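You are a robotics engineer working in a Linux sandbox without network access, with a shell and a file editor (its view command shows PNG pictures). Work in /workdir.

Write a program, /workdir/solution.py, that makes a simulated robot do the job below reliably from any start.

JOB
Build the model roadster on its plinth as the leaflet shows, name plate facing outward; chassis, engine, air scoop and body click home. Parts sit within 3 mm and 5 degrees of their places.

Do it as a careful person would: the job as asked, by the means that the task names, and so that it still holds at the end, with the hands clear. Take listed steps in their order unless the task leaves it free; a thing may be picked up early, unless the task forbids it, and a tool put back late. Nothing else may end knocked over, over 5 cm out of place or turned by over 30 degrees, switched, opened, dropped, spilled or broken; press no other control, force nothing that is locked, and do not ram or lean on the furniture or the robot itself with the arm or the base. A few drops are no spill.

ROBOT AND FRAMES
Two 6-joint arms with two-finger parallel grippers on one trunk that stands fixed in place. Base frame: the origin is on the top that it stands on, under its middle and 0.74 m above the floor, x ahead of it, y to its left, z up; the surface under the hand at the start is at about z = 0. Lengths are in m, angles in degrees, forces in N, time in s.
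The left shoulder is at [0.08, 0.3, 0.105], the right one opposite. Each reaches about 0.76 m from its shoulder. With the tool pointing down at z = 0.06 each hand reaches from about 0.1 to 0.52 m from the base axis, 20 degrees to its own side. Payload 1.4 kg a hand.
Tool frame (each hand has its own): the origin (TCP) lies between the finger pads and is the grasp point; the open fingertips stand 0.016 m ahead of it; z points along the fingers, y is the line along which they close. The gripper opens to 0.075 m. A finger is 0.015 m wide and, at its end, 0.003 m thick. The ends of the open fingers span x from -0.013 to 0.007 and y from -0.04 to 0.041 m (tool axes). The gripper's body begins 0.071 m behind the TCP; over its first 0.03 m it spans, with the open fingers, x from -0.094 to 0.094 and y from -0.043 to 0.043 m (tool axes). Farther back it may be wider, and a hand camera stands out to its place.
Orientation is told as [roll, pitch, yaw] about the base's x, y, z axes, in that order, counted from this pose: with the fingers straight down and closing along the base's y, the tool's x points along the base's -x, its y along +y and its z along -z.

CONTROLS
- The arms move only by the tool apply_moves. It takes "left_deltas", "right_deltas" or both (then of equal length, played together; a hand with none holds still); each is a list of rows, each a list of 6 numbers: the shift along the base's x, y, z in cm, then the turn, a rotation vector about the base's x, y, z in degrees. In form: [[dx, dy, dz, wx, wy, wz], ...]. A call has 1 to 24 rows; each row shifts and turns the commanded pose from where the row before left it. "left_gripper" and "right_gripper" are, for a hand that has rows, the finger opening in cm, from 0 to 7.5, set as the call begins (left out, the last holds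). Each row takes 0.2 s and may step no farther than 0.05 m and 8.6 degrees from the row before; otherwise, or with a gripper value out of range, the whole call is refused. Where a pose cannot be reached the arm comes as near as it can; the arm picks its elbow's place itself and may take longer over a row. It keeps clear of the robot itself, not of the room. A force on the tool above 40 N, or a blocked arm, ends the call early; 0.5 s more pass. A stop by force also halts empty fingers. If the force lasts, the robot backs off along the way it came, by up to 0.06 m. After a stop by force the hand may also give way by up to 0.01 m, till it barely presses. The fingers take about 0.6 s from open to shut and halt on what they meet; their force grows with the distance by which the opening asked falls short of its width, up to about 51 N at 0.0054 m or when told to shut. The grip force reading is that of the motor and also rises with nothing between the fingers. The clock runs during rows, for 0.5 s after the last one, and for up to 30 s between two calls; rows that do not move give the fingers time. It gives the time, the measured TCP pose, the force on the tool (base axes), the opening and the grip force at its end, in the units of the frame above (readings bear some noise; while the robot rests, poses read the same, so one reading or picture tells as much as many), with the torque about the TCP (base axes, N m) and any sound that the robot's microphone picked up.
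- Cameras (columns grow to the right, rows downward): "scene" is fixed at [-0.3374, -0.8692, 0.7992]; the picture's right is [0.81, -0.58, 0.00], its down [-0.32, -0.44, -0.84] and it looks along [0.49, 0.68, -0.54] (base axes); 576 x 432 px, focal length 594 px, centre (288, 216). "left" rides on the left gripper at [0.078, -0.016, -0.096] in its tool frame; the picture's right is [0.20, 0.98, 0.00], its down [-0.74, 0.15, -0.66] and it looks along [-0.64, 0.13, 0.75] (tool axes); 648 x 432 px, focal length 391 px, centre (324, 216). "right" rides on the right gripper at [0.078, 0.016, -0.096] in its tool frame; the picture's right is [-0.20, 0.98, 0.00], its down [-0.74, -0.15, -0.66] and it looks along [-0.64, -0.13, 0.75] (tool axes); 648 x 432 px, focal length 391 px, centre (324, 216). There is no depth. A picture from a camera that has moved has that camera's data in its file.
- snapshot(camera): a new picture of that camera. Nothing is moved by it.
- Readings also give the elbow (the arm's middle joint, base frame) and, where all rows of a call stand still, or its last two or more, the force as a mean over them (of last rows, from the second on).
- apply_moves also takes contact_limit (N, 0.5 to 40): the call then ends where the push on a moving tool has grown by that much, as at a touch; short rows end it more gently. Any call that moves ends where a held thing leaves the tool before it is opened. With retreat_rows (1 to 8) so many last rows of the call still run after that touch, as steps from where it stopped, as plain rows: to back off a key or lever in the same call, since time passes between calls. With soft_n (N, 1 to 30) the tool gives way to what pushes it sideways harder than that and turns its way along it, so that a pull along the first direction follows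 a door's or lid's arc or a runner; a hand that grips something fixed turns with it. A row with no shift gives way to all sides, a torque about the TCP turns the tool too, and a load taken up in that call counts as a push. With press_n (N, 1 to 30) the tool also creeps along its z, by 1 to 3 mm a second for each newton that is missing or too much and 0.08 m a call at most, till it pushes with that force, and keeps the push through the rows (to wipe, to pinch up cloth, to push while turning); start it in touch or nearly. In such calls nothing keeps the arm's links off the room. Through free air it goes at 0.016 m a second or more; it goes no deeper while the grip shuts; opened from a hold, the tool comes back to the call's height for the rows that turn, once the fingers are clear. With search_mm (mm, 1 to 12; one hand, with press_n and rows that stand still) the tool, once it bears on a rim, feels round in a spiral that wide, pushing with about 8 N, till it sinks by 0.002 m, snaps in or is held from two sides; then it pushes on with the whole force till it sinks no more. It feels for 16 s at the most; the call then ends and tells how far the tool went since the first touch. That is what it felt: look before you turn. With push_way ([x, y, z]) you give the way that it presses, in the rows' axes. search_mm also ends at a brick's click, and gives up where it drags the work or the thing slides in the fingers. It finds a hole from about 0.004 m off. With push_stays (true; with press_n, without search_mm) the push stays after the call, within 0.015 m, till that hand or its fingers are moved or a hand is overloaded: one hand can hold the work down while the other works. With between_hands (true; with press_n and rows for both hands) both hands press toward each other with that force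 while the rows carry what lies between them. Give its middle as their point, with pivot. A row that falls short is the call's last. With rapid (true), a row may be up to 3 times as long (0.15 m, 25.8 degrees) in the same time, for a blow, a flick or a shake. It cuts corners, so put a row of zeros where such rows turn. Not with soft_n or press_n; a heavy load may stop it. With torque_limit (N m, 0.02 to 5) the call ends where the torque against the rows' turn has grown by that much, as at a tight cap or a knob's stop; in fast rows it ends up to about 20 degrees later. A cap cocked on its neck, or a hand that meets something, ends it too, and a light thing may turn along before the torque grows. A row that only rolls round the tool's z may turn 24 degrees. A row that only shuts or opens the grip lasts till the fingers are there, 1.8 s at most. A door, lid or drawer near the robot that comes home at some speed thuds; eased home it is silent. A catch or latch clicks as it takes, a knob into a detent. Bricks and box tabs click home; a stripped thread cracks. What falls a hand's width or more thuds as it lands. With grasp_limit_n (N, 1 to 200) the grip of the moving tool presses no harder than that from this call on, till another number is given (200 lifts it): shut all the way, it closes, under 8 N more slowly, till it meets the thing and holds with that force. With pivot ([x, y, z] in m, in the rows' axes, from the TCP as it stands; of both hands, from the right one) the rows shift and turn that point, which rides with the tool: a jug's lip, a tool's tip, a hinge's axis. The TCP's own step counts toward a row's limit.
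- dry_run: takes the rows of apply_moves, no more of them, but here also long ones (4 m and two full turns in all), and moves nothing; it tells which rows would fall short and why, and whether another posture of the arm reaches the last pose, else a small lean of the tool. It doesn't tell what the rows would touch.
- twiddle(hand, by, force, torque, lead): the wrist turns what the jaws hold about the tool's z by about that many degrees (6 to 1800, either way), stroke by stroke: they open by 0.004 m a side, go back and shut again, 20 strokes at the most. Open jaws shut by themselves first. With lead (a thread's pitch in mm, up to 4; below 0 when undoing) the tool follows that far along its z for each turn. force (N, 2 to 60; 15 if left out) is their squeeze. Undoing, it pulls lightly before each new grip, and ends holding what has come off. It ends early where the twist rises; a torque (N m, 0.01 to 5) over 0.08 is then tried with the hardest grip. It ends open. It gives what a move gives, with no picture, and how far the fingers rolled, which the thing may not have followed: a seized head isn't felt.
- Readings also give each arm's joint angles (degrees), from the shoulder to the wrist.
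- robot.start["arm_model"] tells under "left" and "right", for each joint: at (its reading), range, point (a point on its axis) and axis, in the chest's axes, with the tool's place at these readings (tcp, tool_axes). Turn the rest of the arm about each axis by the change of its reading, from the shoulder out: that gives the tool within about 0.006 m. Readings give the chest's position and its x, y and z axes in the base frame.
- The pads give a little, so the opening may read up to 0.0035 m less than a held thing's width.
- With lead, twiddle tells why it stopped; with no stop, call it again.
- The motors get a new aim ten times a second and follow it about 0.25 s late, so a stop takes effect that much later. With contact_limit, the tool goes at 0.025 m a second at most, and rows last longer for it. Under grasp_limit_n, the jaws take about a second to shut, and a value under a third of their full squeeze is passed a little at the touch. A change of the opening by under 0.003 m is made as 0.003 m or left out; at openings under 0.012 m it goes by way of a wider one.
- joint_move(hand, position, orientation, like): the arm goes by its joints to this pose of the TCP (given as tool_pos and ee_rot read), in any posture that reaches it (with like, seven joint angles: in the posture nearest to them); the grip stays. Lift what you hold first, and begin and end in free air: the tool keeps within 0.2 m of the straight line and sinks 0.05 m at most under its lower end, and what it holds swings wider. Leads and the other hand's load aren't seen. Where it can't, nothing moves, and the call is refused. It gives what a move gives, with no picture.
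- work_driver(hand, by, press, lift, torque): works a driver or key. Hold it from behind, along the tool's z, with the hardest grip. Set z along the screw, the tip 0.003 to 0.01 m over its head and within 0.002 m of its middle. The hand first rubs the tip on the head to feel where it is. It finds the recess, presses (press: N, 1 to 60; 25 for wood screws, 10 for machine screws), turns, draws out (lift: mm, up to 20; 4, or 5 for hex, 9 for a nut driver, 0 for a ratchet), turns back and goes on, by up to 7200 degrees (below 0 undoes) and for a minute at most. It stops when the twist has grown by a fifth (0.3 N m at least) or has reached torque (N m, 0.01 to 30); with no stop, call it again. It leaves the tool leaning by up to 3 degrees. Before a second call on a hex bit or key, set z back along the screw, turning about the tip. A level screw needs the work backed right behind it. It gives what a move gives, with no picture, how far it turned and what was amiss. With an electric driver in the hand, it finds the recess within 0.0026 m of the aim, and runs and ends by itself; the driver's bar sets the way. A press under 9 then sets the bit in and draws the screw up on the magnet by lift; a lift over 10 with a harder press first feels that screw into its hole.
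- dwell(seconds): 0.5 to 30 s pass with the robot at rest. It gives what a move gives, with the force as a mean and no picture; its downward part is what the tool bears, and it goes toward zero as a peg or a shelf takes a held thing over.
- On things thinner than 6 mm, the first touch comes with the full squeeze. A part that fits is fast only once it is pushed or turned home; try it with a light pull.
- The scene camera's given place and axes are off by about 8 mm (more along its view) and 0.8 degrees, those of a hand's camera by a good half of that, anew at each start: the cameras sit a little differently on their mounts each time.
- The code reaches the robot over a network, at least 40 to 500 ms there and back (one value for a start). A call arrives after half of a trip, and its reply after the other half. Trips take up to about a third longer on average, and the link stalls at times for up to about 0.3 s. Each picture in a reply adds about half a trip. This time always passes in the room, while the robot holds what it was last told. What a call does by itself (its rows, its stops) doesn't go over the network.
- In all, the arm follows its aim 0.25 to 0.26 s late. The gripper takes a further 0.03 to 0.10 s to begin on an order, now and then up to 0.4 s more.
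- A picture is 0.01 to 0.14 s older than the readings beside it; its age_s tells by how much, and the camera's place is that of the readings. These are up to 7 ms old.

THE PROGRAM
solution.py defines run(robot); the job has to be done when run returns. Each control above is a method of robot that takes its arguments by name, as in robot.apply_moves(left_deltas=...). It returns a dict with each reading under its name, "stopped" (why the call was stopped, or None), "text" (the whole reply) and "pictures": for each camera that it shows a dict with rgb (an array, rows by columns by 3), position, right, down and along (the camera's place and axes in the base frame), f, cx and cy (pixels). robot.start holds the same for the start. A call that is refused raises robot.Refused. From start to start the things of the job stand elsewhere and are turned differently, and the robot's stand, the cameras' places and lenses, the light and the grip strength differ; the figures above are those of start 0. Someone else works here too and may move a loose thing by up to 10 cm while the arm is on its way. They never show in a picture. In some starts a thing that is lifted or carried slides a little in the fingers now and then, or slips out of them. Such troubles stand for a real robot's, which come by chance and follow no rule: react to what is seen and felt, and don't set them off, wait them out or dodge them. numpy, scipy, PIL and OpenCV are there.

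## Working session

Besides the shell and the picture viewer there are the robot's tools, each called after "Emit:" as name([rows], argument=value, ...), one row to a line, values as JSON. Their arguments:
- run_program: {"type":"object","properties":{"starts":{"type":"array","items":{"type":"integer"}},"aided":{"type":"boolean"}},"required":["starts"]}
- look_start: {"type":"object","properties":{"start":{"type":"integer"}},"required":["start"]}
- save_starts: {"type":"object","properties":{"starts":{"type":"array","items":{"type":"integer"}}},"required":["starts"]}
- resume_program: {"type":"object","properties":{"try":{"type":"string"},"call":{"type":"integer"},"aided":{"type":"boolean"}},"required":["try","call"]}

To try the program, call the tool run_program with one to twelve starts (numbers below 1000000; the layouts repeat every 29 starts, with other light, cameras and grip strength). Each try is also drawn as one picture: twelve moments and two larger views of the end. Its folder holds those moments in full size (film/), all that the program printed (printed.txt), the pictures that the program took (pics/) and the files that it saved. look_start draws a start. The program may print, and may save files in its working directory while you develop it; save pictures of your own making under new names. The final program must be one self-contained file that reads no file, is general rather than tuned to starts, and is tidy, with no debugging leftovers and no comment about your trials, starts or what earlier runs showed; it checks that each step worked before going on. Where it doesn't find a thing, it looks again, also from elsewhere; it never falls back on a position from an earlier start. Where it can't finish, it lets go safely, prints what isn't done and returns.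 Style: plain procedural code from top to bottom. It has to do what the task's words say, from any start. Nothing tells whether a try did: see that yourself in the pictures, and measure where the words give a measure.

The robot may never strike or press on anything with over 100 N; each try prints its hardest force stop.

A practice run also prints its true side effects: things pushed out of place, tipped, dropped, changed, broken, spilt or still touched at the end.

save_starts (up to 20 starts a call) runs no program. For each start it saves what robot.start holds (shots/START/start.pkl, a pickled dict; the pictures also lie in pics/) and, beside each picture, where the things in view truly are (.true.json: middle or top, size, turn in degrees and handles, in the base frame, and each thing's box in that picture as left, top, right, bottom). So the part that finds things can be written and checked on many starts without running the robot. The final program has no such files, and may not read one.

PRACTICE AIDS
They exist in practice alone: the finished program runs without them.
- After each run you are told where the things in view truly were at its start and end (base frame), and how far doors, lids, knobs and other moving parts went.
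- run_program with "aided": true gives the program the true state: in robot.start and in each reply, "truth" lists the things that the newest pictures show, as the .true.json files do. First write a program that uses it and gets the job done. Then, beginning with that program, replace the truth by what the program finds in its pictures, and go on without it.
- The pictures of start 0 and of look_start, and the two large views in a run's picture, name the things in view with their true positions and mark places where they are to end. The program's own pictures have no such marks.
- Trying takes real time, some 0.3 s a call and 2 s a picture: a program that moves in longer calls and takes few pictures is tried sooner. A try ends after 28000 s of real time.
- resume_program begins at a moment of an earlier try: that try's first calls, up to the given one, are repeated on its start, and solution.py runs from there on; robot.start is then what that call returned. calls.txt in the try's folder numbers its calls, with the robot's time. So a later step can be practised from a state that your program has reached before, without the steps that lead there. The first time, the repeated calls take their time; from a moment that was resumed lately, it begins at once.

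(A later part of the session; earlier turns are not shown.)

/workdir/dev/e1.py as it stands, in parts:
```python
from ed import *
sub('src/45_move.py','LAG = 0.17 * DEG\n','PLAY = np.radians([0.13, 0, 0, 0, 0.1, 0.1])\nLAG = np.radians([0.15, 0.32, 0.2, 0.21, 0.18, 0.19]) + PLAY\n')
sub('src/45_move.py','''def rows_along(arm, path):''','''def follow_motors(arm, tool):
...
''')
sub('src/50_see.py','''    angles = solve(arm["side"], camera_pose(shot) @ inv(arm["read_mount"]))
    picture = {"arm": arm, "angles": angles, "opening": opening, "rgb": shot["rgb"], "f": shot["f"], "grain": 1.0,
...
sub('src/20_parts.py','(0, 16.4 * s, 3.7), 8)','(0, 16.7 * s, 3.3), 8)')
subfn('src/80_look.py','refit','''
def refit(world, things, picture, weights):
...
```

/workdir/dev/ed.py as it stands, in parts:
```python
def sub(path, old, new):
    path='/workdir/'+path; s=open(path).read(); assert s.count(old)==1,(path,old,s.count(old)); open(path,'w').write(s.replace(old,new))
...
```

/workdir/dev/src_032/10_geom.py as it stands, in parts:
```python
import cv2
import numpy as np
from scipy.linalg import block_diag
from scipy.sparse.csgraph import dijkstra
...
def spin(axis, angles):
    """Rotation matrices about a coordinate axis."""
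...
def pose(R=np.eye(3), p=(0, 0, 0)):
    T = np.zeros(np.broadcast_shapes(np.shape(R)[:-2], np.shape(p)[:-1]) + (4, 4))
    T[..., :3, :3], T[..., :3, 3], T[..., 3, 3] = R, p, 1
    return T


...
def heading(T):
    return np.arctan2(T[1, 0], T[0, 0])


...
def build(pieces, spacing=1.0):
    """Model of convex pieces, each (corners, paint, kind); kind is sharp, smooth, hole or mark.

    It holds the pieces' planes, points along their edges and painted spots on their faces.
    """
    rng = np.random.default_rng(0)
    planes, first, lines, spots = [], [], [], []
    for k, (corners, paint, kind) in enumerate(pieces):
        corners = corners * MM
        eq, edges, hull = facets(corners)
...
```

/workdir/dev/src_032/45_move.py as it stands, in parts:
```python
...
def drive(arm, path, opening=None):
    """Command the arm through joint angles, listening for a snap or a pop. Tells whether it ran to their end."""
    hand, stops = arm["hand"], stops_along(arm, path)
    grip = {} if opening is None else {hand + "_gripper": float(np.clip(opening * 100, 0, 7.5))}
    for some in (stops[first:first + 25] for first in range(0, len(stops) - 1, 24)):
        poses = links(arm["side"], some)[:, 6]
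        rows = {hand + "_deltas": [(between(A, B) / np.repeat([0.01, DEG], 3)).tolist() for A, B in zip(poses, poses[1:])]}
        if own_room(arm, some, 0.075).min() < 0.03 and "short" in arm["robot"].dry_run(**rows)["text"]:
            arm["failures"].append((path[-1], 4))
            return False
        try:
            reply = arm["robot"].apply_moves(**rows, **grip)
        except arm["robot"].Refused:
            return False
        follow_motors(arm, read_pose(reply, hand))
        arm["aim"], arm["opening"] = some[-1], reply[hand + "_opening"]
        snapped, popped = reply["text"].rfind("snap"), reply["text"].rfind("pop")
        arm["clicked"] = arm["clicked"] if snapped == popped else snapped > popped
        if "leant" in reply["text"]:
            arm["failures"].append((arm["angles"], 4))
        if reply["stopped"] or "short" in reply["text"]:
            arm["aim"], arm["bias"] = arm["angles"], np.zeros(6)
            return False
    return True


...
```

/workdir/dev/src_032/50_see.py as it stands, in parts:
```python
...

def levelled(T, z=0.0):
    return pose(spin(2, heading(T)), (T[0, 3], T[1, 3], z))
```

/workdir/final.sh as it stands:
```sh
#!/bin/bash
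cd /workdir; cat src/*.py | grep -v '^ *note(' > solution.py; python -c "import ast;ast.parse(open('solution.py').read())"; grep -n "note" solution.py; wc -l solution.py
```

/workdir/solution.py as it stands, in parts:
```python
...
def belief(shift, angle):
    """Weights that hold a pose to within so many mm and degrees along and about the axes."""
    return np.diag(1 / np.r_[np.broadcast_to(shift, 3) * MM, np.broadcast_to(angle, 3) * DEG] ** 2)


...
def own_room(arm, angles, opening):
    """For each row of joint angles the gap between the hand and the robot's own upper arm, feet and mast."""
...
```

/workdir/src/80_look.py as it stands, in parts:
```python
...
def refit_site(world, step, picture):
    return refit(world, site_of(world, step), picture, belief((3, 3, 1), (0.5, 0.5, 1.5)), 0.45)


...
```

```bash
cd /workdir && cat src/70_plan.py
```

```text
# ---------------------------------------------------------------- room and routes

PARK = (45, -15, 20, -25, 0, 0)
STAND_OFF = 0.04
REGRASP = 5.0


def gaps(things, points, most):
    """How far points are at least from the table and these things, up to a most."""
    flat = points.reshape(-1, 3)
    gap = np.minimum(flat[:, 2], most)
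    for model, T in nearby(things, flat.mean(0), np.linalg.norm(np.ptp(flat, axis=0)) + most):
        local = (flat - T[:3, 3]) @ T[:3, :3]
        near = np.flatnonzero((np.abs(local - model["middle"]) - model["half"]).max(1) < gap)
        for some in np.array_split(near, 1 + len(near) // 5000) if len(near) else ():
            gap[some] = np.minimum(gap[some], depth_in(model, np.float32(local[some]))[:, ~model["hole"]].min(1))
    return gap.reshape(points.shape[:-1])


def other_arm(world, arm):
    return next(other for other in world["arms"] if other is not arm)


def room(world, arm, angles, opening, things, now=False):
    """For each row of joint angles the least gap between the arm and all else.

    That is as things are now, or else with an empty hand and the other arm parked.
    """
    points = finger_points(opening)
    if now and arm["load"]:
        points = np.vstack([points, carry(arm["held"], arm["load"]["model"]["feet"])])
    middles, radii = whole_arm(arm, angles, opening)
    other = other_arm(world, arm)
    theirs, their_radii = whole_arm(other, other["angles"] if now else mirrored(other, PARK), other["opening"])
    spare = [gaps(things, carry_each(tool_at(arm, angles), points), 0.02),
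             gaps(things, middles[:, :21], 0.08) - radii[:21] - np.repeat([0.002, 0.008], [10, 11]),
             (cdist(middles.reshape(-1, 3), theirs) - their_radii).min(1).reshape(len(angles), -1) - radii - 0.025]
    return np.min([gap.min(1) for gap in spare] + [own_room(arm, angles, opening)], 0)


def route(world, arm, goal, opening, strays):
    """Joint angles that lead freely from where the arm is to a goal, or None. Strays are stops picked by chance near each end."""
    things, begin = bodies(world["things"], [arm["load"]]), arm["angles"]
    ends = room(world, arm, np.array([begin, goal]), opening, things, True)

    def raised(angles, by):
        return (angles + np.radians([0, -by, 0.2 * by, 0.4 * by, 0, 0])).clip(LOWEST + 2 * DEG, HIGHEST - 2 * DEG)

    def lifted(angles, by):
        return angles_for(arm, shifted(tool_at(arm, angles), by * UP))

    def tucked(angles, lean):
        return np.r_[angles[0], np.radians([lean, 5 - lean, -25, 0]), angles[5]]

    def free(a, b):
        count = int(np.abs((b - a) * (0.5, 0.5, 0.4, 0.25, 0.2, 0.1)).sum() / 0.008) + 2
        stops = np.linspace(a, b, count)
        places = tool_at(arm, stops)[:, :3, 3]
        needed = np.min([gap - 0.002 + 0.15 * np.linalg.norm(places - tool_at(arm, end)[:3, 3], axis=1)
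                         for gap, end in zip(ends, (begin, goal))], 0).clip(None, 0.016)
        return all((room(world, arm, stops[k::4], opening, things, True) > needed[k::4]).all() for k in range(min(4, count)))

    stops = [begin, goal] + [f(end, by) for end in (begin, goal) for f, amounts in
                             ((lifted, (0.04, 0.09)), (raised, (10, 25)), (tucked, (-15, -40))) for by in amounts]
    stops += [CHANCE.normal(end, spread * DEG) for end in (begin, goal) for spread in np.linspace(4, 30, strays)]
    stops = np.array([stop for k, stop in enumerate(stops) if k < 2 or leeway(stop) > 1])
    stops = stops[room(world, arm, stops, opening, things, True) > min(*ends, 0.016) - 0.002]
    lengths = cdist(*[stops * (1, 1, 1, 0.6, 0.5, 0.3)] * 2) + 0.15
    tested = set()
    while True:
        before = dijkstra(lengths, indices=0, return_predecessors=True)[1]
        if before[1] < 0:
            return None
        chain = [1]
        while chain[0]:
            chain.insert(0, before[chain[0]])
        for leg in zip(chain, chain[1:]):
            if leg not in tested and not free(*stops[list(leg)]):
                lengths[leg] = np.inf
                break
            tested.add(leg)
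        else:
            return stops[chain]


def travel(world, arm, goal, opening=None, strays=40):
    """Go to joint angles by a free route. Tells whether the arm got there.

    The fingers take a new opening as the arm sets off or, if they lack the room to open there, at the goal.
    """
    if leeway(goal) < 0:
        return False
    span = arm["opening"] if opening is None else opening
    if span > arm["opening"] + 0.003 and room(world, arm, arm["angles"][None], span, bodies(world["things"]), True)[0] < 0.012:
        return travel(world, arm, goal, None, strays) and set_fingers(arm, opening)
    way = route(world, arm, goal, span, 0)
    way = route(world, arm, goal, span, strays) if way is None and strays else way
    if way is not None and drive(arm, [stop + arm["bias"] for stop in way[1:] for _ in range(2)], opening):
        learn_bias(arm, way[-2])
        return True
    if not arm["load"] or holding(arm):
        arm["failures"].append((goal, 4))
    return False


def park(world, arm):
    goal = mirrored(arm, PARK)
    return np.abs(arm["angles"] - goal).max() < 3 * DEG or travel(world, arm, goal)


def backed(tool, by):
    return tool @ pose(p=(0, 0, -by))


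def posture_costs(arm, angles):
    """What speaks against these joint angles: limits nearby, little reach left, and postures that have failed."""
    spare, angles = leeway(angles), np.nan_to_num(angles)
    reach_left = 0.516 * (1 - np.cos((angles[..., 2] + np.arctan2(0.245, 0.06)) / 2))
    costs = np.where(spare > 3, ((14 - spare).clip(0) / 6) ** 2 + ((0.035 - reach_left).clip(0) / 0.015) ** 4, np.inf)
    for failed, cost in arm["failures"]:
        costs = costs + cost * (np.abs(angles - failed).max(-1) < 12 * DEG)
    return costs


# ---------------------------------------------------------------- choosing grasps

def grasps_of(kind):
    """All tool poses, in the part's frame, that grip it cleanly, with their widths, bites and costs."""
    model, grasps = KIT[kind], []
    rolls = model["alike"][: 1 if model["round"] is None else 24]
    if "grasps" not in model:
        for point, axis, width, bite, cost in GRIPS[kind]:
            for flip in (1, -1)[: 2 if model["round"] != 2 else 1]:
                y = flip * np.eye(3)[axis]
                for z in spin(axis, np.arange(48) * 7.5 * DEG)[:, :, (axis + 1) % 3]:
                    tool = pose(np.c_[np.cross(y, z), y, z], np.multiply(point, MM)) @ pose(p=(0, 0, (bite - 16) * MM))
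                    fingers = np.vstack([carry(backed(tool, by), finger_points((width + 2) * MM)) for by in (0, 0.008, 0.016)])
                    if depth_in(model, fingers)[:, ~model["hole"]].min() > 0.3 * MM:
                        grasps += [(S @ tool, width * MM, bite * MM, cost) for S in rolls]
        model["grasps"] = tuple(map(np.array, zip(*grasps)))
    return model["grasps"]


def reach_costs(arm, tools):
    """What speaks against tool poses, as far as that is told without regard to other things."""
    costs = np.full(tools.shape[:-2], np.inf, np.float32)
    hull = np.array([(-0.094, 0, -0.052), (-0.096, 0, -0.085), (0.1, 0, -0.1), (0.006, 0, 0.016), (-0.004, 0, 0.016)])
    lowest = (tools[..., 2, :3] @ hull.T).min(-1) + tools[..., 2, 3]
    index = np.nonzero((tools[..., 2, 2] < -0.42) & (lowest > 0.5 * MM))
    tools = tools[index]
    tilt, glance = np.arccos(-tools[:, 2, 2].clip(-1, 1)), np.arccos((tools[:, 2, :3] @ (0.6, 0, -0.8)).clip(-1, 1))
    costs[index] = (tilt / (32 * DEG)) ** 2 + (glance / (70 * DEG)) ** 4 + posture_costs(arm, angles_for(arm, tools))
    return costs


def stance(world, arm, thing, T, grasp, width, built):
    """Cost of taking or leaving a part at pose T by this grasp, and how wide the fingers open for it."""
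    tool = T @ grasp
    things = bodies(world["things"], [thing])
    coming = angles_for(arm, np.array([backed(tool, by) for by in np.linspace(0, STAND_OFF, 5)]))
    rise = 0.046 if built and thing["kind"] in ("seat", "body") else 0.03
    rising = angles_for(arm, shifted(tool, np.linspace(0, rise, 4)[:, None] * UP))
    cost = posture_costs(arm, np.vstack([coming, rising])).max() / 2
    if not np.isfinite(cost):
        return np.inf, width
    cost += (max(0.025 - own_room(arm, coming, 0.075).min(), 0) / 0.012) ** 2
    lifting = room(world, arm, rising, width, things).min()
    options = []
    for slack, worry in ((0.003, 0), (0.005, 0)) if built else ((0.01, 0), (0.007, 0.3), (0.0045, 1.2), (0.003, 3)):
        opening = min(max(width + 2 * slack, 0.014), 0.075)
        gap = min(lifting, room(world, arm, coming, opening, things).min())
        options.append((worry + (max(0.004 - gap, 0) / 0.002) ** 2 if gap > 0.6 * MM else np.inf, -opening))
    return cost + min(options)[0], -min(options)[1]


def lay_bys(world, thing):
    """Poses in which the part could be put down for another grasp."""
    model, others = thing["model"], [other for other in world["things"] if other is not thing]
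    heights, clutter = relief(others), relief(others, True)
    clutter[:, :240], clutter[:, 960:] = [np.where(part > 0, part, 1) for part in (clutter[:, :240], clutter[:, 960:])]
    rough = cv2.morphologyEx(clutter, cv2.MORPH_GRADIENT, np.ones((17, 17), np.uint8)) + (clutter > 0.008)
    sheet = thing["kind"] in ("windscreen", "name plate")
    rests = model["rests"][int(sheet):]
    rests = np.array([R for k, R in enumerate(rests) if k == 0 or R[2] @ thing["pose"][2, :3] > 0.9 or np.abs(R[2]).max() > 0.99])
    count = 8000
    turns = spin(2, CHANCE.uniform(0, 2 * np.pi, count)) @ rests[CHANCE.integers(-len(rests), len(rests), count).clip(0)]
    places = CHANCE.uniform((0.15, -0.38, 0), (0.46, 0.38, 0), (count, 3))
    poses = pose(turns, places - turns @ model["middle"])
    level = np.concatenate([height_at(rough, carry_each(some, model["feet"])).max(1) < MM for some in np.split(poses, 8)])
    poses = lowered(model, poses[level][:700], heights)[0]
    return np.concatenate([poses, np.reshape(poses_of(thing["kind"], RACKS, others) if sheet else [], (-1, 4, 4))])


def tipping_poses(world, thing):
    """Poses at lay-bys from which the part, once let go, falls onto another side than now."""
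    model, spots = thing["model"], lay_bys(world, thing)
    turns = Rotation.random(len(spots), CHANCE).as_matrix()
    poses = pose(turns, carry_each(spots, model["middle"]) - turns @ model["middle"])
    return lowered(model, poses[turns[:, 2] @ thing["pose"][2, :3] < 0.6], relief(world["things"]))[0]


def cheapest_way(costs, goals):
    """From costs for each pose, arm and grasp, the cheapest way's cost and its stances, each (pose, arm, grasp).

    The first pose is where the part lies, then come its goals, then lay-bys.
    """
    onward, target = costs[1:goals].min(0), costs[1:goals].argmin(0) + 1
    legs = [(target, None)]
    for _ in range(3 if len(costs) > goals else 0):
        through = (costs[goals:] + onward).reshape(len(costs) - goals, -1)
        ways = costs[goals:] + (through.min(1) + REGRASP)[:, None, None]
        better = ways.min(0) < onward
        onward, target = np.where(better, ways.min(0), onward), np.where(better, ways.argmin(0) + goals, target)
        legs.append((target, through.argmin(1)))
    total = costs[0] + onward
    stances, state, (a, g) = [], 0, np.unravel_index(total.argmin(), total.shape)
    for target, taken in legs[::-1]:
        stances += [(state, a, g), (target[a, g], a, g)]
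        state = target[a, g]
        if state < goals:
            return total.min(), stances
        a, g = np.unravel_index(taken[state - goals], total.shape)


def plan(world, thing, goals, final):
    """The next carry of a part: straight to one of its goals, or to a lay-by on the way. None if there is no way.

    Of goals that are not final the most upright is best. Room is checked only along the cheapest way,
    and with each round what is unchecked counts as dearer.
    """
    arms, (grasps, widths, bites, dislikes) = world["arms"], grasps_of(thing["kind"])

    def costs_at(poses):
        return np.array([[reach_costs(arm, T @ grasps) for arm in arms] for T in poses]) + np.float32(dislikes / 2)

    states = np.concatenate([[thing["pose"]], goals])
    costs, count, at_goal = costs_at(states), len(states), goals[:, None] @ grasps if final else None
    costs[1:] += 0 if final else 10 * (1 - goals[:, 2, 2, None, None])
    openings, spots = np.zeros_like(costs), lay_bys(world, thing) if final else []
    for round_ in range(400):
        cost, stances = cheapest_way(costs + np.float32(0.02 * round_) * (openings == 0), count)
        if len(spots) and cost > costs[0].min() + costs[1:].min() + REGRASP + 1.5:
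            more = costs_at(spots)
            states, costs = np.concatenate([states, spots]), np.concatenate([costs, more])
            openings, spots = np.concatenate([openings, np.zeros_like(more)]), []
        elif not np.isfinite(cost):
            break
        elif all(openings[key] for key in stances):
            (_, a, g), (state, _, _) = stances[:2]
            return {"arm": arms[a], "grasp": grasps[g], "width": widths[g], "bite": bites[g], "final": final and state < count,
                    "origin": states[0], "target": states[state], "wide": openings[stances[0]], "loose": openings[stances[1]]}
        else:
            for state, a, g in (key for key in stances if not openings[key]):
                near, built = np.flatnonzero(np.isfinite(costs[state, a])), final and 0 < state < count
                for h in near[np.argsort(np.abs(grasps[near] - grasps[g]).sum((1, 2)))[:6]]:
                    if not openings[state, a, h]:
                        twins = built and np.abs(at_goal - at_goal[state - 1, h]).max((2, 3)) < 1e-6
                        same, k = np.nonzero(twins) if built else (state - 1, h)
                        extra, opening = stance(world, arms[a], thing, states[state], grasps[h], widths[h], built)
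                        costs[same + 1, a, k] += extra
                        openings[same + 1, a, k] = opening
    return None
```

```bash
cd /workdir/dev && cat > /tmp/e.py <<'EOF'
from ed import *
sub('src/10_geom.py','''import cv2
import numpy as np
''','''"""Builds the model roadster on its plinth.

Both hands first look over the table, which shows where everything lies and how far the arms stand off their readings.
Then, step by step as the leaflet has it, a part is looked at from near by, taken (by way of a lay-by if it needs another
grasp), lined up by the hands' cameras and felt into its socket. A step counts once its click is heard or the part is seen
in its place; otherwise it is done again. Poses are 4 x 4 matrices in the base frame, in metres and radians.
"""
import cv2
import numpy as np
''')
sub('src/10_geom.py','kind is sharp, smooth, hole or mark.','kind is sharp, smooth or hole.')
sub('src/50_see.py','''def levelled(T, z=0.0):
    return pose(spin(2, heading(T)), (T[0, 3], T[1, 3], z))''','''def levelled(T):
    return pose(spin(2, heading(T)), T[:3, 3] * (1, 1, 0))''')
sub('src/45_move.py','''        if own_room(arm, some, 0.075).min() < 0.03 and "short" in arm["robot"].dry_run(**rows)["text"]:
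            arm["failures"].append((path[-1], 4))
            return False
        try:
''','''        try:
            if own_room(arm, some, 0.075).min() < 0.03 and "short" in arm["robot"].dry_run(**rows)["text"]:
                arm["failures"].append((path[-1], 4))
                return False
''')
sub('src/80_look.py','''belief((3, 3, 1), (0.5, 0.5, 1.5)), 0.45)''','''belief((3, 3, 1), (0.5, 0.5, 1.5)), 0.38)''')
EOF
PYTHONPATH=. python /tmp/e.py; cd ..; ./final.sh; grep -n '"dark"\|"grille"\|"cream"\|levelled' solution.py; python -m pyflakes solution.py 2>&1 | head; python - <<'EOF'
import ast,re,collections
s=open('/workdir/solution.py').read();t=ast.parse(s)
used=collections.Counter(n.id for n in ast.walk(t) if isinstance(n,ast.Name) and isinstance(n.ctx,ast.Load))
for n in t.body:
    names=[n.name] if isinstance(n,ast.FunctionDef) else [x.id for x in ast.walk(n) if isinstance(x,ast.Name) and isinstance(x.ctx,ast.Store)] if isinstance(n,ast.Assign) else [a.asname or a.name for a in n.names] if isinstance(n,(ast.Import,ast.ImportFrom)) else []
    for k in names:
        if not used[k]: print('unused top',k)
for f in ast.walk(t):
    if isinstance(f,ast.FunctionDef):
        st={x.id for x in ast.walk(f) if isinstance(x,ast.Name) and isinstance(x.ctx,ast.Store)}|{a.arg for a in f.args.args}
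        ld={x.id for x in ast.walk(f) if isinstance(x,ast.Name) and isinstance(x.ctx,ast.Load)}
        if st-ld-{'_'}: print(f.name,st-ld-{'_'})
print(max(map(len,s.split('\n'))))
EOF
```

```text
2276 solution.py
31:          "cream": ([(0.06, 0.09), (0.08, 0.14), (0.16, 0.24)], 0.025, (-0.7, 0.8)),
33:          "grille": ([(0.02, 0), (0.2, 0.3)], 0.07, (-2.2, -0.2)),
34:          "dark": ([(0, 0), (0.6, 0.3)], 0.3, (-2.8, -1.4)),
285:            (block((4.85, 6), both(11.25), (2.7, 27.3)), "grille", "sharp"),
313:            (lathe([(-0.1, 9.4), (8.1, 9.4)], 2, sides=20), "cream", "sharp"),
943:                                  + [between(m["pose"], levelled(m["pose"])) for m in marks])
959:def levelled(T):
python3.13: No module named pyflakes
130
```

```bash
cd /workdir && sed -i '/"dark": (\[(0, 0), (0.6, 0.3)\]/d' src/10_geom.py && ./final.sh && python -c "import solution" && cp -r src dev/src_037 && md5sum solution.py
```

```text
2275 solution.py
966daf7169425982deba4c7619c8f7a5  solution.py
```

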